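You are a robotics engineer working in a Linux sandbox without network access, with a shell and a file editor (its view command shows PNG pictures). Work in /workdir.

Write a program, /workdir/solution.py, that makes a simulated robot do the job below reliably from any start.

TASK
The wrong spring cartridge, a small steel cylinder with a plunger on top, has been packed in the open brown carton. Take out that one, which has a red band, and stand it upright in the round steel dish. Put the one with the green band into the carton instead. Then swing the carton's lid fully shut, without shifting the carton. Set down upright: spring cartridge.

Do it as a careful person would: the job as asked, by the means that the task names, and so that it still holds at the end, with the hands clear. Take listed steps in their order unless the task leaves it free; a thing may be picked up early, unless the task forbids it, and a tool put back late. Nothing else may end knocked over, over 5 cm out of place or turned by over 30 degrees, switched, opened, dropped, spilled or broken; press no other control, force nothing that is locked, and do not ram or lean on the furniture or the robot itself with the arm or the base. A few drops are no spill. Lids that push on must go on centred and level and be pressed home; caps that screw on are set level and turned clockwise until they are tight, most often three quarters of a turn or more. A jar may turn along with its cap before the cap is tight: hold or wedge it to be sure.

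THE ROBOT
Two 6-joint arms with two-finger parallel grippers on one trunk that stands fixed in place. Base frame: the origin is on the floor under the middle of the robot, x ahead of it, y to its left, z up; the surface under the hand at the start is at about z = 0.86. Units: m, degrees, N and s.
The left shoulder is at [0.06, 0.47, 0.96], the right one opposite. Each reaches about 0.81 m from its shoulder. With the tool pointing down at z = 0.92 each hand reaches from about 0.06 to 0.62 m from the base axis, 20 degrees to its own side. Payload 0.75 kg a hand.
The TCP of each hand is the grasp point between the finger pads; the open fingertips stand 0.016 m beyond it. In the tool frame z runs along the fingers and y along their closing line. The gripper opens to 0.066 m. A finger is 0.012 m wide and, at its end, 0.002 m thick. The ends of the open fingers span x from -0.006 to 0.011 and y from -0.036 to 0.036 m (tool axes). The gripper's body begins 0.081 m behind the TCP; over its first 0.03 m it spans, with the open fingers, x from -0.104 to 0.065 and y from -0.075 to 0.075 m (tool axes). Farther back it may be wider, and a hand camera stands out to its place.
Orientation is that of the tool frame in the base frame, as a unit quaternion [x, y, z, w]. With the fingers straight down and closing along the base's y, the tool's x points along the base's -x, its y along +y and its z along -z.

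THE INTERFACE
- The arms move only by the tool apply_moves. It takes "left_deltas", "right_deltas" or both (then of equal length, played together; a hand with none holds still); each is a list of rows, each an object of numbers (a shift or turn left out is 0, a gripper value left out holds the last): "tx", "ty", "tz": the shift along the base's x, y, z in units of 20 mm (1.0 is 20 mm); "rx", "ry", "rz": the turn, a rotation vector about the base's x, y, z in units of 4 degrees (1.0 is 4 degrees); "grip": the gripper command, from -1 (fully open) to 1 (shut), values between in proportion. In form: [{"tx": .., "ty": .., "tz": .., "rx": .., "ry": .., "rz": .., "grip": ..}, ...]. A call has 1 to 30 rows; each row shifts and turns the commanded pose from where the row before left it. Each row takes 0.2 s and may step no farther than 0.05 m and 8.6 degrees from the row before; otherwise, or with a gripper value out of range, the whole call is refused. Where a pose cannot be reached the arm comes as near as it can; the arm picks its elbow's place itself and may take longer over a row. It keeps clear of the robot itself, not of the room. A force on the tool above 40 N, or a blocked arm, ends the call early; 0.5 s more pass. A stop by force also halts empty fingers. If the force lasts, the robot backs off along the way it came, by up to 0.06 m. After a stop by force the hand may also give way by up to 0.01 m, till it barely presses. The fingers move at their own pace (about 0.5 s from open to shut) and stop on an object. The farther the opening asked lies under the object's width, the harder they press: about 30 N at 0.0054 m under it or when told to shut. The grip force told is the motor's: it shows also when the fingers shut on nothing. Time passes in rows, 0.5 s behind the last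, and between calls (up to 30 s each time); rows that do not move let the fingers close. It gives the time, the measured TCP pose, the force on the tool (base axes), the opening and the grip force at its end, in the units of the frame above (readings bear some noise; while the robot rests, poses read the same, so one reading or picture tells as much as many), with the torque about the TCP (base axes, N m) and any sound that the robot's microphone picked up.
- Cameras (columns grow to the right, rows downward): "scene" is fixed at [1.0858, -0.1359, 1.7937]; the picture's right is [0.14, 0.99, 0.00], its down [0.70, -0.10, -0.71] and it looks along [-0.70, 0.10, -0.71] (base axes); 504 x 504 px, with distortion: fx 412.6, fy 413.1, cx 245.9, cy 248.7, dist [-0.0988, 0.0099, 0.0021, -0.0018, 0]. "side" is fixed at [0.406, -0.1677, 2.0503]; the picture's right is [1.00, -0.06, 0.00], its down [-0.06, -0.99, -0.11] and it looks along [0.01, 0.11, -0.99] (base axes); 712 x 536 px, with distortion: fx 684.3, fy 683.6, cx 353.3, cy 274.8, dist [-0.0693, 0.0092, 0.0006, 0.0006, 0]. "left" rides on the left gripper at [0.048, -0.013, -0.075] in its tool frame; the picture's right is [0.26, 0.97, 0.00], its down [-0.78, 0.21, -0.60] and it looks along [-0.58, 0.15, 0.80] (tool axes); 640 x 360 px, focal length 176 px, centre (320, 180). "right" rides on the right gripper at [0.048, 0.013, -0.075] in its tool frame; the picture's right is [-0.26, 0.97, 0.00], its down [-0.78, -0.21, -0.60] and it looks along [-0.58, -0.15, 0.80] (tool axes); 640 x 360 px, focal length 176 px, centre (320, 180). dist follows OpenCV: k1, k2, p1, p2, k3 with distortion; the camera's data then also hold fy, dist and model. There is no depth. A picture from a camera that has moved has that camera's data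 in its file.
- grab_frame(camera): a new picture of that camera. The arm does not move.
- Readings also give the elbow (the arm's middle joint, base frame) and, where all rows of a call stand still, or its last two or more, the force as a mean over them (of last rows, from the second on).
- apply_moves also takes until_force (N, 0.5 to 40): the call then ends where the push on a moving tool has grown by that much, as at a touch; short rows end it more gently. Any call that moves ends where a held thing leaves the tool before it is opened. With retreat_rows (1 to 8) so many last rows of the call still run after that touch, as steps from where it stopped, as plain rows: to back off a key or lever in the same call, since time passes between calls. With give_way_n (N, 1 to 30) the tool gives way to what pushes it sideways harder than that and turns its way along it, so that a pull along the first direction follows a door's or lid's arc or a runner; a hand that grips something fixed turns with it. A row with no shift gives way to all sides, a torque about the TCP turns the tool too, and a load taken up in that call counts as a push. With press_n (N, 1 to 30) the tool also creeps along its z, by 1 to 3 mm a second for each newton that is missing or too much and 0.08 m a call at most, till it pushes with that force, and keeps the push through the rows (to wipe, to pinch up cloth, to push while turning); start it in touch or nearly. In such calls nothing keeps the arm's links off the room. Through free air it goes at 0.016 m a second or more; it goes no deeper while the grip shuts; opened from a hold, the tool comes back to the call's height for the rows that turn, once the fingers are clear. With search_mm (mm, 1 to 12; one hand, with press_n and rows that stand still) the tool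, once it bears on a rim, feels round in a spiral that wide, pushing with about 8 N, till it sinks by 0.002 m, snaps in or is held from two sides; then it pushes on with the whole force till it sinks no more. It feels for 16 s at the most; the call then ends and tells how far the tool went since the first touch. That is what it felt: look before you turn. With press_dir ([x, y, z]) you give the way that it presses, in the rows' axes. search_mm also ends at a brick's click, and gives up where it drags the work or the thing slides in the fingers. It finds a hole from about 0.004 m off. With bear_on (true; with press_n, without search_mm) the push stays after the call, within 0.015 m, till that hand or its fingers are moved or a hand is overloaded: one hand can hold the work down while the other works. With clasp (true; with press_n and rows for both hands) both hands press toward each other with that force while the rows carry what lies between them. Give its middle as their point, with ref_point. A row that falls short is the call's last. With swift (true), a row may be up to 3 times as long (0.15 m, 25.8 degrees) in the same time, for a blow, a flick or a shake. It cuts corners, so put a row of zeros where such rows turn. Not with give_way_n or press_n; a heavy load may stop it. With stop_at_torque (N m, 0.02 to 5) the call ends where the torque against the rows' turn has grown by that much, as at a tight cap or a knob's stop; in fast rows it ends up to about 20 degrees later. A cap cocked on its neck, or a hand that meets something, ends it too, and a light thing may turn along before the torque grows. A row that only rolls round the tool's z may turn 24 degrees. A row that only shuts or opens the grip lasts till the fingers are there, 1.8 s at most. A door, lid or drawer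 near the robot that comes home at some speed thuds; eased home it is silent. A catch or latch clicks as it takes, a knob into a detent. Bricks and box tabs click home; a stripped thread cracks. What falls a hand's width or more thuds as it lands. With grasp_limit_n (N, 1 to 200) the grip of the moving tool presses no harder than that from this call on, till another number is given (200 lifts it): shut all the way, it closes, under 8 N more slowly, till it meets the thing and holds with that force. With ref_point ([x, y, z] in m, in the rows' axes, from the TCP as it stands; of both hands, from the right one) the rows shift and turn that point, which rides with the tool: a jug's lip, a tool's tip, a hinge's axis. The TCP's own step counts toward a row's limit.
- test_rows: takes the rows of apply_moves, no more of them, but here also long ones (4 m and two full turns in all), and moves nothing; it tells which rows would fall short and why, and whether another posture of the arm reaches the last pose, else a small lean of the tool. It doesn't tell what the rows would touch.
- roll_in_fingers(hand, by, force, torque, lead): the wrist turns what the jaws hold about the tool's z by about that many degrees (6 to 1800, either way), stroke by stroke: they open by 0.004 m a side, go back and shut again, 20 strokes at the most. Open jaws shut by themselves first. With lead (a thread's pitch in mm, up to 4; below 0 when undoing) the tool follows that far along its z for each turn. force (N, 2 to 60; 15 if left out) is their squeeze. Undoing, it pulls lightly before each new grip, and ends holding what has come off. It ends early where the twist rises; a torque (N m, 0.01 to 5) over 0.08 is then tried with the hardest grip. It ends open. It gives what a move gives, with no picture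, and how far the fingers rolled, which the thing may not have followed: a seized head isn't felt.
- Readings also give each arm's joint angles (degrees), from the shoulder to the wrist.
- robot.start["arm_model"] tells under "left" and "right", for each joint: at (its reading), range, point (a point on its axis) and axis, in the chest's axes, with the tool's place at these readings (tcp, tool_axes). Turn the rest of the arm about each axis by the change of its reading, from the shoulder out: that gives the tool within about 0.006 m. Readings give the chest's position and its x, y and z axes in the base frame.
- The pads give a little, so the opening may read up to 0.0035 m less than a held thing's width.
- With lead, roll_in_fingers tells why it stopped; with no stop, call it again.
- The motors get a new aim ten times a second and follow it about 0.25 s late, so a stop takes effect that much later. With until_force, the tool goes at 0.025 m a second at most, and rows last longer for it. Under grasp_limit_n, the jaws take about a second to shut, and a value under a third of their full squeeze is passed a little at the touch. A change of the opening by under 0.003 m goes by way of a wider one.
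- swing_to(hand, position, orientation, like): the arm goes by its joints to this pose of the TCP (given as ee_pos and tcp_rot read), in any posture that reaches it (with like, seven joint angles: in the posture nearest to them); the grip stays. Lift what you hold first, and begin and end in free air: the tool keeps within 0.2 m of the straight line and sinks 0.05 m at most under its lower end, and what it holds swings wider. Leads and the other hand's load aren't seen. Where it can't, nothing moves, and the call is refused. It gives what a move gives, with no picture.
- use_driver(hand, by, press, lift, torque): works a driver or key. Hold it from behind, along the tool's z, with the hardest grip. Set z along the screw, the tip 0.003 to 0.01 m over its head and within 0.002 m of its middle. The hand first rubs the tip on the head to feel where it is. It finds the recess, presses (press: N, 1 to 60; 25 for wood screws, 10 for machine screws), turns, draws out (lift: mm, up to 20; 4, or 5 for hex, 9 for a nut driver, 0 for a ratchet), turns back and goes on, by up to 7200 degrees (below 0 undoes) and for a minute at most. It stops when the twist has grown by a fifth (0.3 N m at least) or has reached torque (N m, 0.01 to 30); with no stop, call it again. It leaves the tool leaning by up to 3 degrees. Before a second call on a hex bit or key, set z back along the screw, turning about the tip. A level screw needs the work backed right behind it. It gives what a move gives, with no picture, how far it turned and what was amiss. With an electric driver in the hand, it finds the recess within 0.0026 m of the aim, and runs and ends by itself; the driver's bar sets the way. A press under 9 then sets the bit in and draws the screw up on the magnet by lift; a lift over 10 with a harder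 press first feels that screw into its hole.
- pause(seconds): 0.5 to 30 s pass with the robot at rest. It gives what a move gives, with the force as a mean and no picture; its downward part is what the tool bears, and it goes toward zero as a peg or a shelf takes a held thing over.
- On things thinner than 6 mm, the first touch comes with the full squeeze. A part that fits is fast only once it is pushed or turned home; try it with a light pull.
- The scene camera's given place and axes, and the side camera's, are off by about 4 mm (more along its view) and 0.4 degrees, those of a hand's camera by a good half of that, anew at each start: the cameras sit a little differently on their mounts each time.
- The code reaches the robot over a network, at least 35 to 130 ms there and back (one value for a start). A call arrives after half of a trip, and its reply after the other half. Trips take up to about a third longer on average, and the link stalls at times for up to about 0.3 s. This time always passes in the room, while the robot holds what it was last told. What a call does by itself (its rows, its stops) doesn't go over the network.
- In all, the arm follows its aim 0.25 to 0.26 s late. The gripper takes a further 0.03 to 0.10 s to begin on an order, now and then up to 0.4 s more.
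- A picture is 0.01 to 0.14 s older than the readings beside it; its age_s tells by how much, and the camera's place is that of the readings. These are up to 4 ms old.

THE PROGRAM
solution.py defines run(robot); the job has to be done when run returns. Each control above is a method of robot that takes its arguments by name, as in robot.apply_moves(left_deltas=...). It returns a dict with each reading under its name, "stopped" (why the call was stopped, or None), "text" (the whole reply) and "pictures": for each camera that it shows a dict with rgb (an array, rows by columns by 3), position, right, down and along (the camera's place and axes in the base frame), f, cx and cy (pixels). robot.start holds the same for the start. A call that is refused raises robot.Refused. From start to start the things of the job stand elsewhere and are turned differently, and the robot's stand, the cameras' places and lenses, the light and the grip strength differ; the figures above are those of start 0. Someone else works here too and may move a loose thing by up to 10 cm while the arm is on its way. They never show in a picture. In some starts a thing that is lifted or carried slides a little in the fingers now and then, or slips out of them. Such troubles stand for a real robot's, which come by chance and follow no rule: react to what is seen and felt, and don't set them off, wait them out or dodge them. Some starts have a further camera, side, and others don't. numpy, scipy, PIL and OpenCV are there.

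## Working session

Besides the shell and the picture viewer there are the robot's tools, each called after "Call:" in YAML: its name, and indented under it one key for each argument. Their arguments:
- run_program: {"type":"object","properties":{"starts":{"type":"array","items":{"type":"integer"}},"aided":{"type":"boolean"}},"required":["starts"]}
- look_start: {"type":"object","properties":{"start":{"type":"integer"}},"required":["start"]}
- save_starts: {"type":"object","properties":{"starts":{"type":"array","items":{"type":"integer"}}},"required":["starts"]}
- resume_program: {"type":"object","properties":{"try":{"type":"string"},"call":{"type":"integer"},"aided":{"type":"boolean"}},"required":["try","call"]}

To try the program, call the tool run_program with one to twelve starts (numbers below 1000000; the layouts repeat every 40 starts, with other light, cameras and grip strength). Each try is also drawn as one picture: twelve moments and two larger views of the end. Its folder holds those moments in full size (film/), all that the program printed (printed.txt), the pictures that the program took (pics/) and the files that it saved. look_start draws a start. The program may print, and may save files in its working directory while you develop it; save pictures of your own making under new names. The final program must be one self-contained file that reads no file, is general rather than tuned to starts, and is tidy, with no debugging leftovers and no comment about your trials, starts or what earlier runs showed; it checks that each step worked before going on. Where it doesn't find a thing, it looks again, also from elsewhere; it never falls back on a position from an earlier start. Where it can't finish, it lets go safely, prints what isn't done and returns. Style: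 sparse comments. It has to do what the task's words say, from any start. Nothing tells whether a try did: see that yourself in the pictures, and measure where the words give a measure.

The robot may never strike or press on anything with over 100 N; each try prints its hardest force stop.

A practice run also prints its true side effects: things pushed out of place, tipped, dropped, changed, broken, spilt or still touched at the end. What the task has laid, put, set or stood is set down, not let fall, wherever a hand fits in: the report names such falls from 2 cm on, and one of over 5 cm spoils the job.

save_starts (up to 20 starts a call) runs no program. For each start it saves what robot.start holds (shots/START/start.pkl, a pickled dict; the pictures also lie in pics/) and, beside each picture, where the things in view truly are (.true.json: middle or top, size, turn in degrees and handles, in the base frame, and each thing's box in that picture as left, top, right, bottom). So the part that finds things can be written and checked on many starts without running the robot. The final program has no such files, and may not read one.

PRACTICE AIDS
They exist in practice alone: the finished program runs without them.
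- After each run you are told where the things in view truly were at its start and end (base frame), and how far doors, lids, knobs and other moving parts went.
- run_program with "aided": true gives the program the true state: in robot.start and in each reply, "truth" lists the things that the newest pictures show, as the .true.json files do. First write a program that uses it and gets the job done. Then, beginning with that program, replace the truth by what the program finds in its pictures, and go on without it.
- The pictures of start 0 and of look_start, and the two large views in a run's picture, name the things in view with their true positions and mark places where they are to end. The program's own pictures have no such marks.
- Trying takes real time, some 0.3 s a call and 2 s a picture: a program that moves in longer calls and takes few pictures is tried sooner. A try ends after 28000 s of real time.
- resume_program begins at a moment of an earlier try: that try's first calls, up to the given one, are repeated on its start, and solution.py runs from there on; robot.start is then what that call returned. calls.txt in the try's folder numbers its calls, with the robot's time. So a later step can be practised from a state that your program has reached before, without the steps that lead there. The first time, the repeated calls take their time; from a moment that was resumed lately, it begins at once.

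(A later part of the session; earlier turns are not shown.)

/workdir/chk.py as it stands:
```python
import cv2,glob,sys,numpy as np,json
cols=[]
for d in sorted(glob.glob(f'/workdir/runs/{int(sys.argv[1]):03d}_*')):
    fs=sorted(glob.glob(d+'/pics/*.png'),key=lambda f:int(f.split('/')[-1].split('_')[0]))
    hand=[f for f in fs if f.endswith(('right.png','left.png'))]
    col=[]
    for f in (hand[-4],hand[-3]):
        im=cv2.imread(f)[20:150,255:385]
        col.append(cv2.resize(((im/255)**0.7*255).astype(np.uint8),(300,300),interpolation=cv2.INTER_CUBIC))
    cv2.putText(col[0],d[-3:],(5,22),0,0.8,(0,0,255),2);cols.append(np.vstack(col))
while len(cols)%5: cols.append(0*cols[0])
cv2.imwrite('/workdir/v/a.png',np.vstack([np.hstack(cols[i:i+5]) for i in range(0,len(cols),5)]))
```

View /workdir/v/a.png

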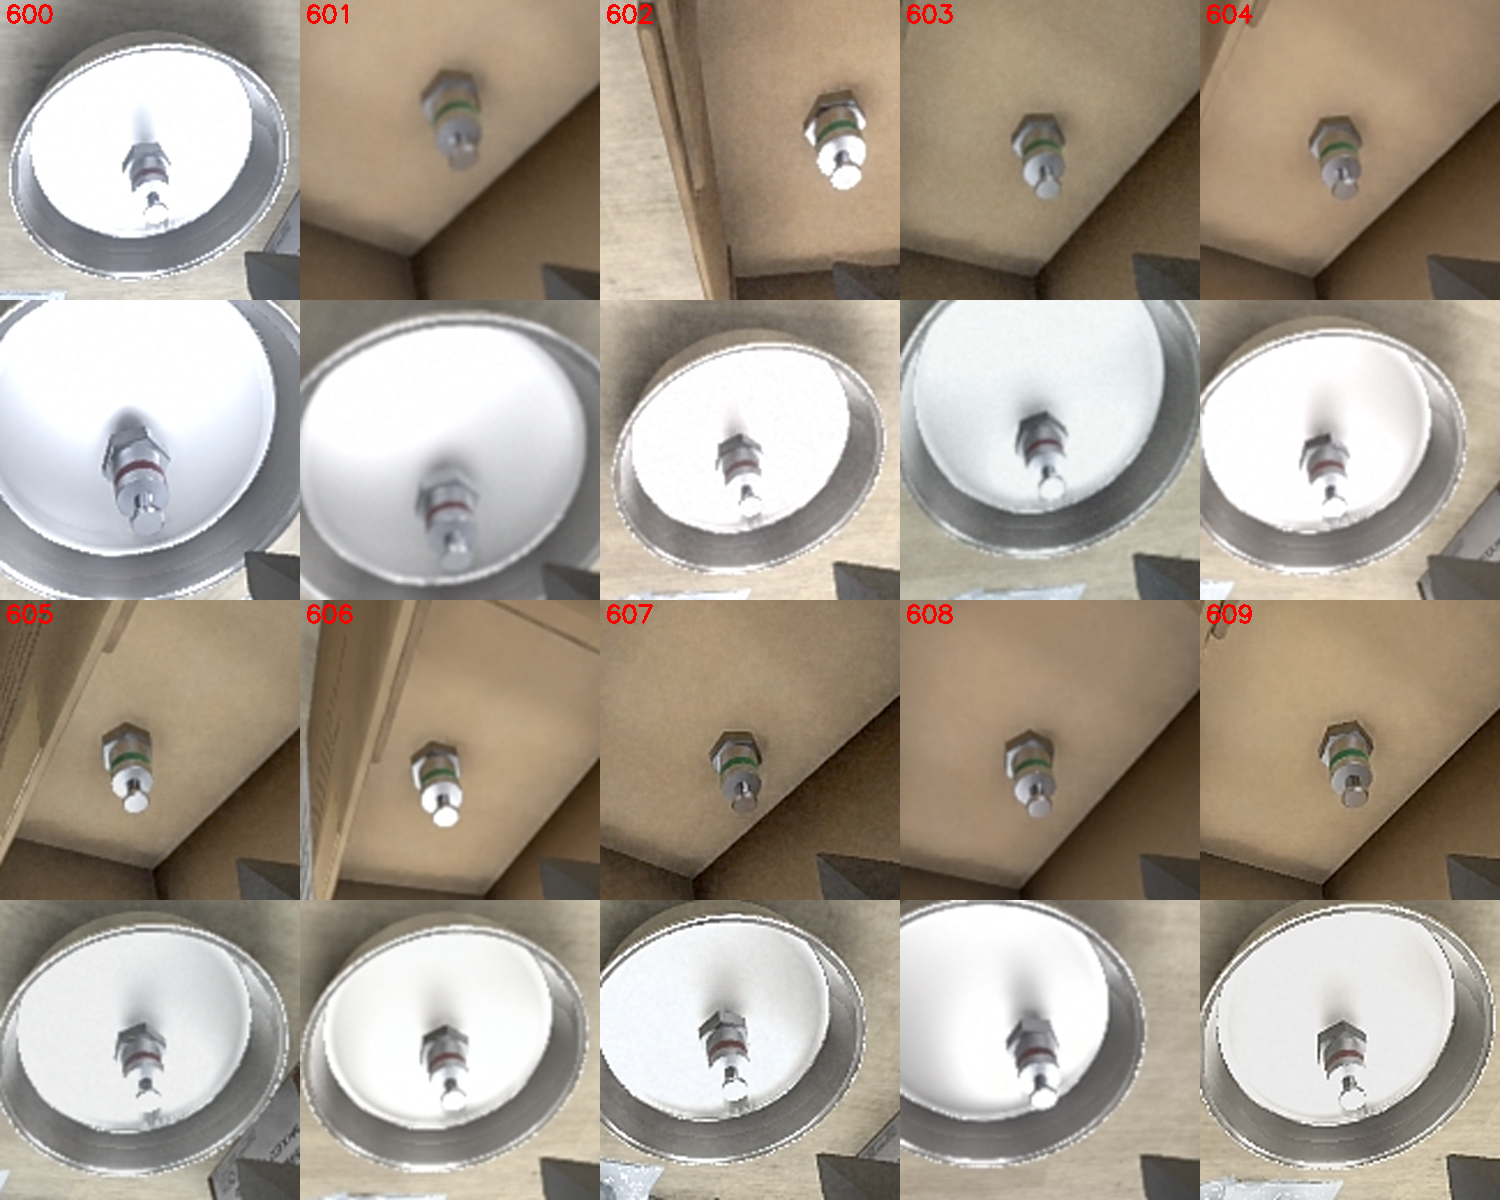

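Call:
run_program:
  starts: [610,611,612,613,614,615,616,617,618,619]

```text
start 610: the program ran to its end; ended at 223 s after 158 calls; force stops 0; side effects: none; picture: runs/036_start610/film.png
truly, at the start (base frame, m): spring cartridge middle [0.5, -0.099, 0.876], turned -90.0 degrees; dish top [0.504, -0.416, 0.874], turned 23.0 degrees; spring cartridge middle [0.474, -0.287, 0.873], turned 151.0 degrees; parts carton middle [0.5, -0.1, 0.916], turned 0.0 degrees; carton lid middle [0.5, 0.011, 1.054], turned to 110.1 degrees (shut 0.0, open 175.0); steel parts dish middle [0.504, -0.416, 0.881], turned 23.0 degrees; cartridge plunger middle [0.474, -0.287, 0.892], slid to -0.0 (shut 0.0, open 0.009); tare key middle [0.57, 0.396, 0.888], slid to -0.0 (shut 0.0, open 0.002); sample key middle [0.57, 0.37, 0.888], slid to -0.0 (shut 0.0, open 0.002); tester power switch middle [0.578, 0.57, 0.895], turned to -35.0 degrees (shut -35.0, open 35.0); gauge zero key middle [0.629, 0.235, 0.985], slid to -0.0 (shut 0.0, open 0.002); gauge spindle middle [0.639, 0.235, 0.998], slid to -0.0 (shut 0.0, open 0.03)
truly, at the end (base frame, m): spring cartridge middle [0.503, -0.413, 0.887], turned -87.0 degrees; dish top [0.504, -0.416, 0.874], turned 23.0 degrees; parts carton middle [0.499, -0.098, 0.916], turned 0.0 degrees; carton lid middle [0.499, -0.1, 0.972], turned to -0.0 degrees (shut 0.0, open 175.0); cartridge plunger middle [0.503, -0.413, 0.906], slid to -0.0 (shut 0.0, open 0.009); steel parts dish middle [0.504, -0.416, 0.881], turned 23.0 degrees; tare key middle [0.57, 0.396, 0.888], slid to -0.0 (shut 0.0, open 0.002); tester power switch middle [0.578, 0.57, 0.895], turned to -35.0 degrees (shut -35.0, open 35.0);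 sample key middle [0.57, 0.37, 0.888], slid to -0.0 (shut 0.0, open 0.002); gauge zero key middle [0.629, 0.235, 0.985], slid to -0.0 (shut 0.0, open 0.002); gauge spindle middle [0.639, 0.235, 0.998], slid to -0.0 (shut 0.0, open 0.03); counting scale middle [0.66, 0.42, 0.886], turned -90.0 degrees
truly, parts that move: carton lid turns from 0 (shut) to 175 (open) degrees: 110.1 at the start, -0 to 110.2 on the way, -0 at the end; cartridge plunger slides from 0 (shut) to 9 (open) mm: -0 at the start, -0 to -0 on the way, -0 at the end; tare key slides from 0 (shut) to 2 (open) mm: -0 at the start, -0 to -0 on the way, -0 at the end; sample key slides from 0 (shut) to 2 (open) mm: -0 at the start, -0 to -0 on the way, -0 at the end; tester power switch turns from -35 (shut) to 35 (open) degrees: -35 at the start, -35 to -35 on the way, -35 at the end; gauge zero key slides from 0 (shut) to 2 (open) mm: -0 at the start, -0 to -0 on the way, -0 at the end; gauge spindle slides from 0 (shut) to 30 (open) mm: -0 at the start, -0 to -0 on the way, -0 at the end; carton tuck flap turns from -4 (shut) to 35 (open) degrees: -4 at the start, -4 to -0.6 on the way, -0.6 at the end
Done.

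start 611: the program ran to its end; ended at 245 s after 176 calls; force stops 0; side effects: none; picture: runs/036_start611/film.png
truly, at the start (base frame, m): spring cartridge middle [0.5, -0.099, 0.876], turned -90.0 degrees; dish top [0.479, -0.383, 0.874], turned 11.0 degrees; spring cartridge middle [0.331, -0.333, 0.873], turned 38.0 degrees; parts carton middle [0.5, -0.1, 0.916], turned 0.0 degrees; carton lid middle [0.5, 0.011, 1.054], turned to 110.1 degrees (shut 0.0, open 175.0); cartridge plunger middle [0.331, -0.333, 0.892], slid to -0.0 (shut 0.0, open 0.009); steel parts dish middle [0.479, -0.383, 0.881], turned 11.0 degrees; tare key middle [0.57, 0.396, 0.888], slid to -0.0 (shut 0.0, open 0.002); sample key middle [0.57, 0.37, 0.888], slid to -0.0 (shut 0.0, open 0.002); tester power switch middle [0.578, 0.57, 0.895], turned to -35.0 degrees (shut -35.0, open 35.0); test key middle [0.585, 0.604, 0.894], slid to -0.0 (shut 0.0, open 0.002); gauge zero key middle [0.629, 0.235, 0.985], slid to -0.0 (shut 0.0, open 0.002); gauge spindle middle [0.639, 0.235, 0.998], slid to -0.0 (shut 0.0, open 0.03)
truly, at the end (base frame, m): spring cartridge middle [0.479, -0.381, 0.887], turned -89.0 degrees; dish top [0.479, -0.383, 0.874], turned 11.0 degrees; parts carton middle [0.5, -0.099, 0.916], turned 0.0 degrees; carton lid middle [0.5, -0.1, 0.972], turned to -0.0 degrees (shut 0.0, open 175.0); cartridge plunger middle [0.479, -0.381, 0.906], slid to -0.0 (shut 0.0, open 0.009); steel parts dish middle [0.479, -0.383, 0.881], turned 11.0 degrees; tare key middle [0.57, 0.396, 0.888], slid to -0.0 (shut 0.0, open 0.002); sample key middle [0.57, 0.37, 0.888], slid to -0.0 (shut 0.0, open 0.002); tester power switch middle [0.578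, 0.57, 0.895], turned to -35.0 degrees (shut -35.0, open 35.0); test key middle [0.585, 0.604, 0.894], slid to -0.0 (shut 0.0, open 0.002); gauge zero key middle [0.629, 0.235, 0.985], slid to -0.0 (shut 0.0, open 0.002); gauge spindle middle [0.639, 0.235, 0.998], slid to -0.0 (shut 0.0, open 0.03)
truly, parts that move: carton lid turns from 0 (shut) to 175 (open) degrees: 110.1 at the start, -0 to 110.2 on the way, -0 at the end; cartridge plunger slides from 0 (shut) to 9 (open) mm: -0 at the start, -0 to -0 on the way, -0 at the end; tare key slides from 0 (shut) to 2 (open) mm: -0 at the start, -0 to -0 on the way, -0 at the end; sample key slides from 0 (shut) to 2 (open) mm: -0 at the start, -0 to -0 on the way, -0 at the end; tester power switch turns from -35 (shut) to 35 (open) degrees: -35 at the start, -35 to -35 on the way, -35 at the end; test key slides from 0 (shut) to 2 (open) mm: -0 at the start, -0 to -0 on the way, -0 at the end; gauge zero key slides from 0 (shut) to 2 (open) mm: -0 at the start, -0 to -0 on the way, -0 at the end; gauge spindle slides from 0 (shut) to 30 (open) mm: -0 at the start, -0 to -0 on the way, -0 at the end
Trying again: the cartridge is out of sight.
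Done.

start 612: the program ran to its end; ended at 415 s after 298 calls; force stops 0; side effects: none; picture: runs/036_start612/film.png
truly, at the start (base frame, m): spring cartridge middle [0.45, -0.049, 0.876], turned -90.0 degrees; dish top [0.478, -0.277, 0.874], turned -179.0 degrees; spring cartridge middle [0.308, -0.336, 0.873], turned 56.0 degrees; parts carton middle [0.45, -0.05, 0.916], turned 0.0 degrees; carton lid middle [0.45, 0.061, 1.054], turned to 110.1 degrees (shut 0.0, open 175.0); cartridge plunger middle [0.308, -0.336, 0.892], slid to -0.0 (shut 0.0, open 0.009); tare key middle [0.52, 0.446, 0.888], slid to -0.0 (shut 0.0, open 0.002); sample key middle [0.52, 0.42, 0.888], slid to -0.0 (shut 0.0, open 0.002); gauge zero key middle [0.579, 0.285, 0.985], slid to -0.0 (shut 0.0, open 0.002); gauge spindle middle [0.589, 0.285, 0.998], slid to -0.0 (shut 0.0, open 0.03); tester power switch middle [0.528, 0.62, 0.895], turned to -35.0 degrees (shut -35.0, open 35.0); steel parts dish middle [0.478, -0.277, 0.881], turned -179.0 degrees; lifting lever middle [0.579, 0.221, 1.044], turned to 0.0 degrees (shut 0.0, open 30.0); counting scale middle [0.61, 0.47, 0.886], turned -90.0 degrees; carton tuck flap middle [0.45, 0.077, 1.128], turned to -4.0 degrees (shut -4.0, open 35.0); bagged timing belt middle [0.62, -0.43, 0.865], turned 16.0 degrees
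truly, at the end (base frame, m): spring cartridge middle [0.478, -0.277, 0.887], turned -89.0 degrees; dish top [0.478, -0.277, 0.874], turned -178.0 degrees; parts carton middle [0.45, -0.05, 0.916], turned 0.0 degrees; carton lid middle [0.45, -0.052, 0.972], turned to -0.0 degrees (shut 0.0, open 175.0); tare key middle [0.52, 0.446, 0.888], slid to -0.0 (shut 0.0, open 0.002); sample key middle [0.52, 0.42, 0.888], slid to -0.0 (shut 0.0, open 0.002); cartridge plunger middle [0.478, -0.277, 0.906], slid to -0.0 (shut 0.0, open 0.009); gauge zero key middle [0.579, 0.285, 0.985], slid to -0.0 (shut 0.0, open 0.002); gauge spindle middle [0.589, 0.285, 0.998], slid to -0.0 (shut 0.0, open 0.03); tester power switch middle [0.528, 0.62, 0.895], turned to -35.0 degrees (shut -35.0, open 35.0); steel parts dish middle [0.478, -0.277, 0.881], turned -178.0 degrees; lifting lever middle [0.579, 0.221, 1.044], turned to 0.0 degrees (shut 0.0, open 30.0); counting scale middle [0.61, 0.47, 0.886], turned -90.0 degrees; bagged timing belt middle [0.62, -0.43, 0.865], turned 16.0 degrees; height gauge middle [0.615, 0.285, 0.967], turned -90.0 degrees; bagged timing belt middle [0.616, -0.358, 0.867], turned -11.0 degrees
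truly, parts that move: carton lid turns from 0 (shut) to 175 (open) degrees: 110.1 at the start, -0 to 110.2 on the way, -0 at the end; cartridge plunger slides from 0 (shut) to 9 (open) mm: -0 at the start, -0 to -0 on the way, -0 at the end; tare key slides from 0 (shut) to 2 (open) mm: -0 at the start, -0 to -0 on the way, -0 at the end; sample key slides from 0 (shut) to 2 (open) mm: -0 at the start, -0 to -0 on the way, -0 at the end; gauge zero key slides from 0 (shut) to 2 (open) mm: -0 at the start, -0 to -0 on the way, -0 at the end; gauge spindle slides from 0 (shut) to 30 (open) mm: -0 at the start, -0 to -0 on the way, -0 at the end; tester power switch turns from -35 (shut) to 35 (open) degrees: -35 at the start, -35 to -35 on the way, -35 at the end; lifting lever turns from 0 (shut) to 30 (open) degrees: 0 at the start, 0 to 0 on the way, 0 at the end
Trying again: the cartridge slipped out of the fingers.
Trying again: the cartridge slipped out of the fingers.
Trying again: the cartridge is out of sight.
Done.

start 613: the program ran to its end; ended at 248 s after 173 calls; force stops 0; side effects: none; picture: runs/036_start613/film.png
truly, at the start (base frame, m): spring cartridge middle [0.45, -0.049, 0.876], turned -90.0 degrees; dish top [0.387, -0.327, 0.874], turned -88.0 degrees; spring cartridge middle [0.414, -0.178, 0.873], turned -49.0 degrees; parts carton middle [0.45, -0.05, 0.916], turned 0.0 degrees; carton lid middle [0.45, 0.061, 1.054], turned to 110.1 degrees (shut 0.0, open 175.0); steel parts dish middle [0.387, -0.327, 0.881], turned -88.0 degrees; tare key middle [0.52, 0.446, 0.888], slid to -0.0 (shut 0.0, open 0.002); sample key middle [0.52, 0.42, 0.888], slid to -0.0 (shut 0.0, open 0.002); gauge spindle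 middle [0.589, 0.285, 0.998], slid to -0.0 (shut 0.0, open 0.03); tester power switch middle [0.528, 0.62, 0.895], turned to -35.0 degrees (shut -35.0, open 35.0); lifting lever middle [0.579, 0.221, 1.044], turned to 0.0 degrees (shut 0.0, open 30.0); cartridge plunger middle [0.414, -0.178, 0.892], slid to -0.0 (shut 0.0, open 0.009); counting scale middle [0.61, 0.47, 0.886], turned -90.0 degrees; carton tuck flap middle [0.45, 0.077, 1.128], turned to -4.0 degrees (shut -4.0, open 35.0); bagged timing belt middle [0.62, -0.43, 0.865], turned 16.0 degrees; height gauge middle [0.615, 0.285, 0.967], turned -90.0 degrees
truly, at the end (base frame, m): spring cartridge middle [0.389, -0.327, 0.887], turned -89.0 degrees; dish top [0.387, -0.327, 0.874], turned -88.0 degrees; parts carton middle [0.45, -0.05, 0.916], turned 0.0 degrees; carton lid middle [0.45, -0.051, 0.972], turned to -0.0 degrees (shut 0.0, open 175.0); cartridge plunger middle [0.389, -0.327, 0.906], slid to -0.0 (shut 0.0, open 0.009); steel parts dish middle [0.387, -0.327, 0.881], turned -88.0 degrees; tare key middle [0.52, 0.446, 0.888], slid to -0.0 (shut 0.0, open 0.002); sample key middle [0.52, 0.42, 0.888], slid to -0.0 (shut 0.0, open 0.002); gauge spindle middle [0.589, 0.285, 0.998], slid to -0.0 (shut 0.0, open 0.03); tester power switch middle [0.528, 0.62, 0.895], turned to -35.0 degrees (shut -35.0, open 35.0); lifting lever middle [0.579, 0.221, 1.044], turned to 0.0 degrees (shut 0.0, open 30.0); counting scale middle [0.61, 0.47, 0.886], turned -90.0 degrees; bagged timing belt middle [0.62, -0.43, 0.865], turned 16.0 degrees; height gauge middle [0.615, 0.285, 0.967], turned -90.0 degrees; bagged timing belt middle [0.616, -0.358, 0.867], turned -11.0 degrees
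truly, parts that move: carton lid turns from 0 (shut) to 175 (open) degrees: 110.1 at the start, -0 to 110.2 on the way, -0 at the end; tare key slides from 0 (shut) to 2 (open) mm: -0 at the start, -0 to -0 on the way, -0 at the end; sample key slides from 0 (shut) to 2 (open) mm: -0 at the start, -0 to -0 on the way, -0 at the end; gauge spindle slides from 0 (shut) to 30 (open) mm: -0 at the start, -0 to -0 on the way, -0 at the end; tester power switch turns from -35 (shut) to 35 (open) degrees: -35 at the start, -35 to -35 on the way, -35 at the end; lifting lever turns from 0 (shut) to 30 (open) degrees: 0 at the start, 0 to 0 on the way, 0 at the end; cartridge plunger slides from 0 (shut) to 9 (open) mm: -0 at the start, -0 to -0 on the way, -0 at the end; carton tuck flap turns from -4 (shut) to 35 (open) degrees: -4 at the start, -4 to 0.9 on the way, -0.6 at the end
Done.

start 614: the program ran to its end; ended at 256 s after 182 calls; force stops 0; side effects: none; picture: runs/036_start614/film.png
truly, at the start (base frame, m): spring cartridge middle [0.45, -0.049, 0.876], turned -90.0 degrees; dish top [0.435, -0.343, 0.874], turned -137.0 degrees; spring cartridge middle [0.25, -0.152, 0.873], turned -33.0 degrees; parts carton middle [0.45, -0.05, 0.916], turned 0.0 degrees; carton lid middle [0.45, 0.061, 1.054], turned to 110.1 degrees (shut 0.0, open 175.0); steel parts dish middle [0.435, -0.343, 0.881], turned -137.0 degrees; tare key middle [0.52, 0.446, 0.888], slid to -0.0 (shut 0.0, open 0.002); sample key middle [0.52, 0.42, 0.888], slid to -0.0 (shut 0.0, open 0.002); gauge zero key middle [0.579, 0.285, 0.985], slid to -0.0 (shut 0.0, open 0.002); gauge spindle middle [0.589, 0.285, 0.998], slid to -0.0 (shut 0.0, open 0.03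); tester power switch middle [0.528, 0.62, 0.895], turned to -35.0 degrees (shut -35.0, open 35.0); lifting lever middle [0.579, 0.221, 1.044], turned to 0.0 degrees (shut 0.0, open 30.0); counting scale middle [0.61, 0.47, 0.886], turned -90.0 degrees; cartridge plunger middle [0.25, -0.152, 0.892], slid to -0.0 (shut 0.0, open 0.009); carton tuck flap middle [0.45, 0.077, 1.128], turned to -4.0 degrees (shut -4.0, open 35.0); bagged timing belt middle [0.62, -0.43, 0.865], turned 16.0 degrees
truly, at the end (base frame, m): spring cartridge middle [0.424, -0.348, 0.887], turned -85.0 degrees; dish top [0.435, -0.343, 0.874], turned -137.0 degrees; parts carton middle [0.45, -0.05, 0.916], turned 0.0 degrees; carton lid middle [0.45, -0.051, 0.972], turned to -0.0 degrees (shut 0.0, open 175.0); cartridge plunger middle [0.424, -0.348, 0.906], slid to -0.0 (shut 0.0, open 0.009); steel parts dish middle [0.435, -0.343, 0.881], turned -137.0 degrees; tare key middle [0.52, 0.446, 0.888], slid to -0.0 (shut 0.0, open 0.002); sample key middle [0.52, 0.42, 0.888], slid to -0.0 (shut 0.0, open 0.002); gauge zero key middle [0.579, 0.285, 0.985], slid to -0.0 (shut 0.0, open 0.002); gauge spindle middle [0.589, 0.285, 0.998], slid to -0.0 (shut 0.0, open 0.03); tester power switch middle [0.528, 0.62, 0.895], turned to -35.0 degrees (shut -35.0, open 35.0); lifting lever middle [0.579, 0.221, 1.044], turned to 0.0 degrees (shut 0.0, open 30.0); counting scale middle [0.61, 0.47, 0.886], turned -90.0 degrees; bagged timing belt middle [0.62, -0.43, 0.865], turned 16.0 degrees; height gauge middle [0.615, 0.285, 0.967], turned -90.0 degrees; bagged timing belt middle [0.616, -0.358, 0.867], turned -11.0 degrees
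truly, parts that move: carton lid turns from 0 (shut) to 175 (open) degrees: 110.1 at the start, -0 to 110.2 on the way, -0 at the end; tare key slides from 0 (shut) to 2 (open) mm: -0 at the start, -0 to -0 on the way, -0 at the end; sample key slides from 0 (shut) to 2 (open) mm: -0 at the start, -0 to -0 on the way, -0 at the end; gauge zero key slides from 0 (shut) to 2 (open) mm: -0 at the start, -0 to -0 on the way, -0 at the end; gauge spindle slides from 0 (shut) to 30 (open) mm: -0 at the start, -0 to -0 on the way, -0 at the end; tester power switch turns from -35 (shut) to 35 (open) degrees: -35 at the start, -35 to -35 on the way, -35 at the end; lifting lever turns from 0 (shut) to 30 (open) degrees: 0 at the start, 0 to 0 on the way, 0 at the end; cartridge plunger slides from 0 (shut) to 9 (open) mm: -0 at the start, -0 to -0 on the way, -0 at the end
Done.

start 615: the program ran to its end; ended at 246 s after 175 calls; force stops 0; side effects: none; picture: runs/036_start615/film.png
truly, at the start (base frame, m): spring cartridge middle [0.45, -0.049, 0.876], turned -90.0 degrees; dish top [0.46, -0.292, 0.874], turned -98.0 degrees; spring cartridge middle [0.26, -0.238, 0.873], turned 88.0 degrees; parts carton middle [0.45, -0.05, 0.916], turned 0.0 degrees; carton lid middle [0.45, 0.061, 1.054], turned to 110.1 degrees (shut 0.0, open 175.0); tare key middle [0.52, 0.446, 0.888], slid to -0.0 (shut 0.0, open 0.002); sample key middle [0.52, 0.42, 0.888], slid to -0.0 (shut 0.0, open 0.002); cartridge plunger middle [0.26, -0.238, 0.892], slid to -0.0 (shut 0.0, open 0.009); steel parts dish middle [0.46, -0.292, 0.881], turned -98.0 degrees; gauge zero key middle [0.579, 0.285, 0.985], slid to -0.0 (shut 0.0, open 0.002); gauge spindle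 middle [0.589, 0.285, 0.998], slid to -0.0 (shut 0.0, open 0.03); tester power switch middle [0.528, 0.62, 0.895], turned to -35.0 degrees (shut -35.0, open 35.0); lifting lever middle [0.579, 0.221, 1.044], turned to 0.0 degrees (shut 0.0, open 30.0); test key middle [0.535, 0.654, 0.894], slid to -0.0 (shut 0.0, open 0.002); counting scale middle [0.61, 0.47, 0.886], turned -90.0 degrees; carton tuck flap middle [0.45, 0.077, 1.128], turned to -4.0 degrees (shut -4.0, open 35.0)
truly, at the end (base frame, m): spring cartridge middle [0.46, -0.291, 0.887], turned -88.0 degrees; dish top [0.46, -0.292, 0.874], turned -98.0 degrees; parts carton middle [0.45, -0.05, 0.916], turned 0.0 degrees; carton lid middle [0.45, -0.051, 0.972], turned to -0.0 degrees (shut 0.0, open 175.0); tare key middle [0.52, 0.446, 0.888], slid to -0.0 (shut 0.0, open 0.002); sample key middle [0.52, 0.42, 0.888], slid to -0.0 (shut 0.0, open 0.002); cartridge plunger middle [0.46, -0.291, 0.906], slid to -0.0 (shut 0.0, open 0.009); gauge zero key middle [0.579, 0.285, 0.985], slid to -0.0 (shut 0.0, open 0.002); steel parts dish middle [0.46, -0.292, 0.881], turned -98.0 degrees; gauge spindle middle [0.589, 0.285, 0.998], slid to -0.0 (shut 0.0, open 0.03); tester power switch middle [0.528, 0.62, 0.895], turned to -35.0 degrees (shut -35.0, open 35.0); lifting lever middle [0.579, 0.221, 1.044], turned to 0.0 degrees (shut 0.0, open 30.0); test key middle [0.535, 0.654, 0.894], slid to -0.0 (shut 0.0, open 0.002); counting scale middle [0.61, 0.47, 0.886], turned -90.0 degrees; bagged timing belt middle [0.62, -0.43, 0.865], turned 16.0 degrees; height gauge middle [0.615, 0.285, 0.967], turned -90.0 degrees
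truly, parts that move: carton lid turns from 0 (shut) to 175 (open) degrees: 110.1 at the start, -0 to 110.2 on the way, -0 at the end; tare key slides from 0 (shut) to 2 (open) mm: -0 at the start, -0 to -0 on the way, -0 at the end; sample key slides from 0 (shut) to 2 (open) mm: -0 at the start, -0 to -0 on the way, -0 at the end; cartridge plunger slides from 0 (shut) to 9 (open) mm: -0 at the start, -0 to -0 on the way, -0 at the end; gauge zero key slides from 0 (shut) to 2 (open) mm: -0 at the start, -0 to -0 on the way, -0 at the end; gauge spindle slides from 0 (shut) to 30 (open) mm: -0 at the start, -0 to -0 on the way, -0 at the end; tester power switch turns from -35 (shut) to 35 (open) degrees: -35 at the start, -35 to -35 on the way, -35 at the end; lifting lever turns from 0 (shut) to 30 (open) degrees: 0 at the start, 0 to 0 on the way, 0 at the end
Done.

start 616: the program ran to its end; ended at 240 s after 174 calls; force stops 0; side effects: none; picture: runs/036_start616/film.png
truly, at the start (base frame, m): spring cartridge middle [0.45, -0.049, 0.876], turned -90.0 degrees; dish top [0.413, -0.324, 0.874], turned 6.0 degrees; spring cartridge middle [0.268, -0.264, 0.873], turned 140.0 degrees; parts carton middle [0.45, -0.05, 0.916], turned 0.0 degrees; carton lid middle [0.45, 0.061, 1.054], turned to 110.1 degrees (shut 0.0, open 175.0); cartridge plunger middle [0.268, -0.264, 0.892], slid to -0.0 (shut 0.0, open 0.009); steel parts dish middle [0.413, -0.324, 0.881], turned 6.0 degrees; tare key middle [0.52, 0.446, 0.888], slid to -0.0 (shut 0.0, open 0.002); sample key middle [0.52, 0.42, 0.888], slid to -0.0 (shut 0.0, open 0.002); gauge zero key middle [0.579, 0.285, 0.985], slid to -0.0 (shut 0.0, open 0.002); tester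 power switch middle [0.528, 0.62, 0.895], turned to -35.0 degrees (shut -35.0, open 35.0); gauge spindle middle [0.589, 0.285, 0.998], slid to -0.0 (shut 0.0, open 0.03); lifting lever middle [0.579, 0.221, 1.044], turned to 0.0 degrees (shut 0.0, open 30.0); counting scale middle [0.61, 0.47, 0.886], turned -90.0 degrees; carton tuck flap middle [0.45, 0.077, 1.128], turned to -4.0 degrees (shut -4.0, open 35.0); bagged timing belt middle [0.62, -0.43, 0.865], turned 16.0 degrees
truly, at the end (base frame, m): spring cartridge middle [0.416, -0.322, 0.887], turned -88.0 degrees; dish top [0.413, -0.324, 0.874], turned 6.0 degrees; parts carton middle [0.45, -0.05, 0.916], turned 0.0 degrees; carton lid middle [0.45, -0.052, 0.972], turned to -0.0 degrees (shut 0.0, open 175.0); cartridge plunger middle [0.416, -0.322, 0.906], slid to -0.0 (shut 0.0, open 0.009); steel parts dish middle [0.413, -0.324, 0.881], turned 6.0 degrees; tare key middle [0.52, 0.446, 0.888], slid to -0.0 (shut 0.0, open 0.002); sample key middle [0.52, 0.42, 0.888], slid to -0.0 (shut 0.0, open 0.002); gauge zero key middle [0.579, 0.285, 0.985], slid to -0.0 (shut 0.0, open 0.002); tester power switch middle [0.528, 0.62, 0.895], turned to -35.0 degrees (shut -35.0, open 35.0); gauge spindle middle [0.589, 0.285, 0.998], slid to -0.0 (shut 0.0, open 0.03); lifting lever middle [0.579, 0.221, 1.044], turned to 0.0 degrees (shut 0.0, open 30.0); counting scale middle [0.61, 0.47, 0.886], turned -90.0 degrees; bagged timing belt middle [0.62, -0.43, 0.865], turned 16.0 degrees; height gauge middle [0.615, 0.285, 0.967], turned -90.0 degrees; sensor tester middle [0.61, 0.67, 0.9], turned -90.0 degrees
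truly, parts that move: carton lid turns from 0 (shut) to 175 (open) degrees: 110.1 at the start, -0 to 110.2 on the way, -0 at the end; cartridge plunger slides from 0 (shut) to 9 (open) mm: -0 at the start, -0 to -0 on the way, -0 at the end; tare key slides from 0 (shut) to 2 (open) mm: -0 at the start, -0 to -0 on the way, -0 at the end; sample key slides from 0 (shut) to 2 (open) mm: -0 at the start, -0 to -0 on the way, -0 at the end; gauge zero key slides from 0 (shut) to 2 (open) mm: -0 at the start, -0 to -0 on the way, -0 at the end; tester power switch turns from -35 (shut) to 35 (open) degrees: -35 at the start, -35 to -35 on the way, -35 at the end; gauge spindle slides from 0 (shut) to 30 (open) mm: -0 at the start, -0 to -0 on the way, -0 at the end; lifting lever turns from 0 (shut) to 30 (open) degrees: 0 at the start, 0 to 0 on the way, 0 at the end
Done.

start 617: the program ran to its end; ended at 249 s after 169 calls; force stops 0; side effects: none; picture: runs/036_start617/film.png
truly, at the start (base frame, m): spring cartridge middle [0.45, -0.049, 0.876], turned -90.0 degrees; dish top [0.45, -0.322, 0.874], turned -77.0 degrees; spring cartridge middle [0.318, -0.313, 0.873], turned -55.0 degrees; parts carton middle [0.45, -0.05, 0.916], turned 0.0 degrees; carton lid middle [0.45, 0.061, 1.054], turned to 110.1 degrees (shut 0.0, open 175.0); cartridge plunger middle [0.318, -0.313, 0.892], slid to -0.0 (shut 0.0, open 0.009); tare key middle [0.52, 0.446, 0.888], slid to -0.0 (shut 0.0, open 0.002); sample key middle [0.52, 0.42, 0.888], slid to -0.0 (shut 0.0, open 0.002); steel parts dish middle [0.45, -0.322, 0.881], turned -77.0 degrees; gauge zero key middle [0.579, 0.285, 0.985], slid to -0.0 (shut 0.0, open 0.002); tester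 power switch middle [0.528, 0.62, 0.895], turned to -35.0 degrees (shut -35.0, open 35.0); gauge spindle middle [0.589, 0.285, 0.998], slid to -0.0 (shut 0.0, open 0.03); lifting lever middle [0.579, 0.221, 1.044], turned to 0.0 degrees (shut 0.0, open 30.0); counting scale middle [0.61, 0.47, 0.886], turned -90.0 degrees; carton tuck flap middle [0.45, 0.077, 1.128], turned to -4.0 degrees (shut -4.0, open 35.0); bagged timing belt middle [0.62, -0.43, 0.865], turned 16.0 degrees
truly, at the end (base frame, m): spring cartridge middle [0.451, -0.321, 0.887], turned -90.0 degrees; dish top [0.45, -0.322, 0.874], turned -77.0 degrees; parts carton middle [0.45, -0.05, 0.916], turned 0.0 degrees; carton lid middle [0.45, -0.051, 0.972], turned to -0.0 degrees (shut 0.0, open 175.0); cartridge plunger middle [0.451, -0.321, 0.906], slid to -0.0 (shut 0.0, open 0.009); steel parts dish middle [0.45, -0.322, 0.881], turned -77.0 degrees; tare key middle [0.52, 0.446, 0.888], slid to -0.0 (shut 0.0, open 0.002); sample key middle [0.52, 0.42, 0.888], slid to -0.0 (shut 0.0, open 0.002); tester power switch middle [0.528, 0.62, 0.895], turned to -35.0 degrees (shut -35.0, open 35.0); gauge zero key middle [0.579, 0.285, 0.985], slid to -0.0 (shut 0.0, open 0.002); gauge spindle middle [0.589, 0.285, 0.998], slid to -0.0 (shut 0.0, open 0.03); lifting lever middle [0.579, 0.221, 1.044], turned to 0.0 degrees (shut 0.0, open 30.0); counting scale middle [0.61, 0.47, 0.886], turned -90.0 degrees; bagged timing belt middle [0.62, -0.43, 0.865], turned 16.0 degrees; bagged timing belt middle [0.616, -0.358, 0.867], turned -11.0 degrees; bagged timing belt middle [0.627, -0.558, 0.865], turned 6.0 degrees
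truly, parts that move: carton lid turns from 0 (shut) to 175 (open) degrees: 110.1 at the start, -0 to 110.2 on the way, -0 at the end; cartridge plunger slides from 0 (shut) to 9 (open) mm: -0 at the start, -0 to -0 on the way, -0 at the end; tare key slides from 0 (shut) to 2 (open) mm: -0 at the start, -0 to -0 on the way, -0 at the end; sample key slides from 0 (shut) to 2 (open) mm: -0 at the start, -0 to -0 on the way, -0 at the end; gauge zero key slides from 0 (shut) to 2 (open) mm: -0 at the start, -0 to -0 on the way, -0 at the end; tester power switch turns from -35 (shut) to 35 (open) degrees: -35 at the start, -35 to -35 on the way, -35 at the end; gauge spindle slides from 0 (shut) to 30 (open) mm: -0 at the start, -0 to -0 on the way, -0 at the end; lifting lever turns from 0 (shut) to 30 (open) degrees: 0 at the start, 0 to 0 on the way, 0 at the end
Done.

start 618: the program ran to its end; ended at 267 s after 174 calls; force stops 0; side effects: none; picture: runs/036_start618/film.png
truly, at the start (base frame, m): spring cartridge middle [0.45, 0.001, 0.876], turned -90.0 degrees; dish top [0.42, -0.328, 0.874], turned -32.0 degrees; spring cartridge middle [0.249, -0.161, 0.873], turned -114.0 degrees; parts carton middle [0.45, 0.0, 0.916], turned 0.0 degrees; carton lid middle [0.45, 0.111, 1.054], turned to 110.1 degrees (shut 0.0, open 175.0); steel parts dish middle [0.42, -0.328, 0.881], turned -32.0 degrees; sample key middle [0.52, 0.47, 0.888], slid to -0.0 (shut 0.0, open 0.002); tare key middle [0.52, 0.496, 0.888], slid to -0.0 (shut 0.0, open 0.002); gauge zero key middle [0.579, 0.335, 0.985], slid to -0.0 (shut 0.0, open 0.002); gauge spindle middle [0.589, 0.335, 0.998], slid to -0.0 (shut 0.0, open 0.03); lifting lever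 middle [0.579, 0.271, 1.044], turned to 0.0 degrees (shut 0.0, open 30.0); carton tuck flap middle [0.45, 0.127, 1.128], turned to -4.0 degrees (shut -4.0, open 35.0); tester power switch middle [0.528, 0.67, 0.895], turned to -35.0 degrees (shut -35.0, open 35.0); cartridge plunger middle [0.249, -0.161, 0.892], slid to -0.0 (shut 0.0, open 0.009); counting scale middle [0.61, 0.52, 0.886], turned -90.0 degrees; height gauge middle [0.615, 0.335, 0.967], turned -90.0 degrees
truly, at the end (base frame, m): spring cartridge middle [0.421, -0.327, 0.887], turned -90.0 degrees; dish top [0.42, -0.328, 0.874], turned -32.0 degrees; parts carton middle [0.45, 0.0, 0.916], turned 0.0 degrees; carton lid middle [0.45, -0.001, 0.972], turned to -0.0 degrees (shut 0.0, open 175.0); cartridge plunger middle [0.421, -0.327, 0.906], slid to -0.0 (shut 0.0, open 0.009); steel parts dish middle [0.42, -0.328, 0.881], turned -32.0 degrees; sample key middle [0.52, 0.47, 0.888], slid to -0.0 (shut 0.0, open 0.002); tare key middle [0.52, 0.496, 0.888], slid to -0.0 (shut 0.0, open 0.002); gauge zero key middle [0.579, 0.335, 0.985], slid to -0.0 (shut 0.0, open 0.002); gauge spindle middle [0.589, 0.335, 0.998], slid to -0.0 (shut 0.0, open 0.03); lifting lever middle [0.579, 0.271, 1.044], turned to 0.0 degrees (shut 0.0, open 30.0); tester power switch middle [0.528, 0.67, 0.895], turned to -35.0 degrees (shut -35.0, open 35.0); counting scale middle [0.61, 0.52, 0.886], turned -90.0 degrees; height gauge middle [0.615, 0.335, 0.967], turned -90.0 degrees; bagged timing belt middle [0.627, -0.508, 0.865], turned 6.0 degrees; bagged timing belt middle [0.62, -0.38, 0.865], turned 16.0 degrees
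truly, parts that move: carton lid turns from 0 (shut) to 175 (open) degrees: 110.1 at the start, -0 to 110.2 on the way, -0 at the end; sample key slides from 0 (shut) to 2 (open) mm: -0 at the start, -0 to -0 on the way, -0 at the end; tare key slides from 0 (shut) to 2 (open) mm: -0 at the start, -0 to -0 on the way, -0 at the end; gauge zero key slides from 0 (shut) to 2 (open) mm: -0 at the start, -0 to -0 on the way, -0 at the end; gauge spindle slides from 0 (shut) to 30 (open) mm: -0 at the start, -0 to -0 on the way, -0 at the end; lifting lever turns from 0 (shut) to 30 (open) degrees: 0 at the start, 0 to 0 on the way, 0 at the end; carton tuck flap turns from -4 (shut) to 35 (open) degrees: -4 at the start, -4 to 0.3 on the way, -0.6 at the end; tester power switch turns from -35 (shut) to 35 (open) degrees: -35 at the start, -35 to -35 on the way, -35 at the end
Done.

start 619: the program ran to its end; ended at 367 s after 249 calls; force stops 0; side effects: none; picture: runs/036_start619/film.png
truly, at the start (base frame, m): spring cartridge middle [0.5, 0.001, 0.876], turned -90.0 degrees; dish top [0.488, -0.234, 0.874], turned -87.0 degrees; spring cartridge middle [0.323, -0.14, 0.873], turned 88.0 degrees; parts carton middle [0.5, 0.0, 0.916], turned 0.0 degrees; carton lid middle [0.5, 0.111, 1.054], turned to 110.1 degrees (shut 0.0, open 175.0); sample key middle [0.57, 0.47, 0.888], slid to -0.0 (shut 0.0, open 0.002); tare key middle [0.57, 0.496, 0.888], slid to -0.0 (shut 0.0, open 0.002); gauge zero key middle [0.629, 0.335, 0.985], slid to -0.0 (shut 0.0, open 0.002); carton tuck flap middle [0.5, 0.127, 1.128], turned to -4.0 degrees (shut -4.0, open 35.0); gauge spindle middle [0.639, 0.335, 0.998], slid to -0.0 (shut 0.0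, open 0.03); lifting lever middle [0.629, 0.271, 1.044], turned to 0.0 degrees (shut 0.0, open 30.0); steel parts dish middle [0.488, -0.234, 0.881], turned -87.0 degrees; cartridge plunger middle [0.323, -0.14, 0.892], slid to -0.0 (shut 0.0, open 0.009); tester power switch middle [0.578, 0.67, 0.895], turned to -35.0 degrees (shut -35.0, open 35.0)
truly, at the end (base frame, m): spring cartridge middle [0.486, -0.242, 0.887], turned -91.0 degrees; dish top [0.488, -0.234, 0.874], turned -87.0 degrees; parts carton middle [0.501, 0.001, 0.916], turned 0.0 degrees; carton lid middle [0.501, 0.0, 0.972], turned to -0.0 degrees (shut 0.0, open 175.0); cartridge plunger middle [0.486, -0.242, 0.906], slid to -0.0 (shut 0.0, open 0.009); sample key middle [0.57, 0.47, 0.888], slid to -0.0 (shut 0.0, open 0.002); tare key middle [0.57, 0.496, 0.888], slid to -0.0 (shut 0.0, open 0.002); gauge zero key middle [0.629, 0.335, 0.985], slid to -0.0 (shut 0.0, open 0.002); gauge spindle middle [0.639, 0.335, 0.998], slid to -0.0 (shut 0.0, open 0.03); lifting lever middle [0.629, 0.271, 1.044], turned to 0.0 degrees (shut 0.0, open 30.0); steel parts dish middle [0.488, -0.234, 0.881], turned -87.0 degrees; tester power switch middle [0.578, 0.67, 0.895], turned to -35.0 degrees (shut -35.0, open 35.0)
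truly, parts that move: carton lid turns from 0 (shut) to 175 (open) degrees: 110.1 at the start, -0 to 110.3 on the way, -0 at the end; sample key slides from 0 (shut) to 2 (open) mm: -0 at the start, -0 to -0 on the way, -0 at the end; tare key slides from 0 (shut) to 2 (open) mm: -0 at the start, -0 to -0 on the way, -0 at the end; gauge zero key slides from 0 (shut) to 2 (open) mm: -0 at the start, -0 to -0 on the way, -0 at the end; carton tuck flap turns from -4 (shut) to 35 (open) degrees: -4 at the start, -4 to 0.8 on the way, -0.6 at the end; gauge spindle slides from 0 (shut) to 30 (open) mm: -0 at the start, -0 to -0 on the way, -0 at the end; lifting lever turns from 0 (shut) to 30 (open) degrees: 0 at the start, 0 to 0 on the way, 0 at the end; cartridge plunger slides from 0 (shut) to 9 (open) mm: -0 at the start, -0 to 2.2 on the way, -0 at the end
Trying again: the cartridge is out of sight.
Done.
```

```bash
cd /workdir && python chk.py 36 && wc -l solution.py && ls
```

```text
1282 solution.py
__pycache__
br.py
build.sh
cam.py
chk.py
common.py
crop.py
ed.py
geo.py
grip.py
head.py
mont.py
mv.py
o1
o2
old
pics
runs
shots
solution.py
src
start0
summ.py
t_5.py
t_all.py
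t_b5.py
t_bare.py
t_blob.py
t_c.py
t_cal.py
t_ch.py
t_dish.py
t_f.py
t_feas.py
t_fg.py
t_fg2.py
t_fg3.py
t_fg4.py
t_fit.py
t_fr.py
t_glob.py
t_hand.py
t_hd.py
t_lay.py
t_ld.py
t_lid.py
t_lid2.py
t_m.py
t_map.py
t_map2.py
t_mc.py
t_mc2.py
t_nom.py
t_plan.py
t_rt.py
t_show.py
t_sl2.py
t_sl3.py
t_slip.py
t_z.py
t_z2.py
v
vw.py
z.py
```

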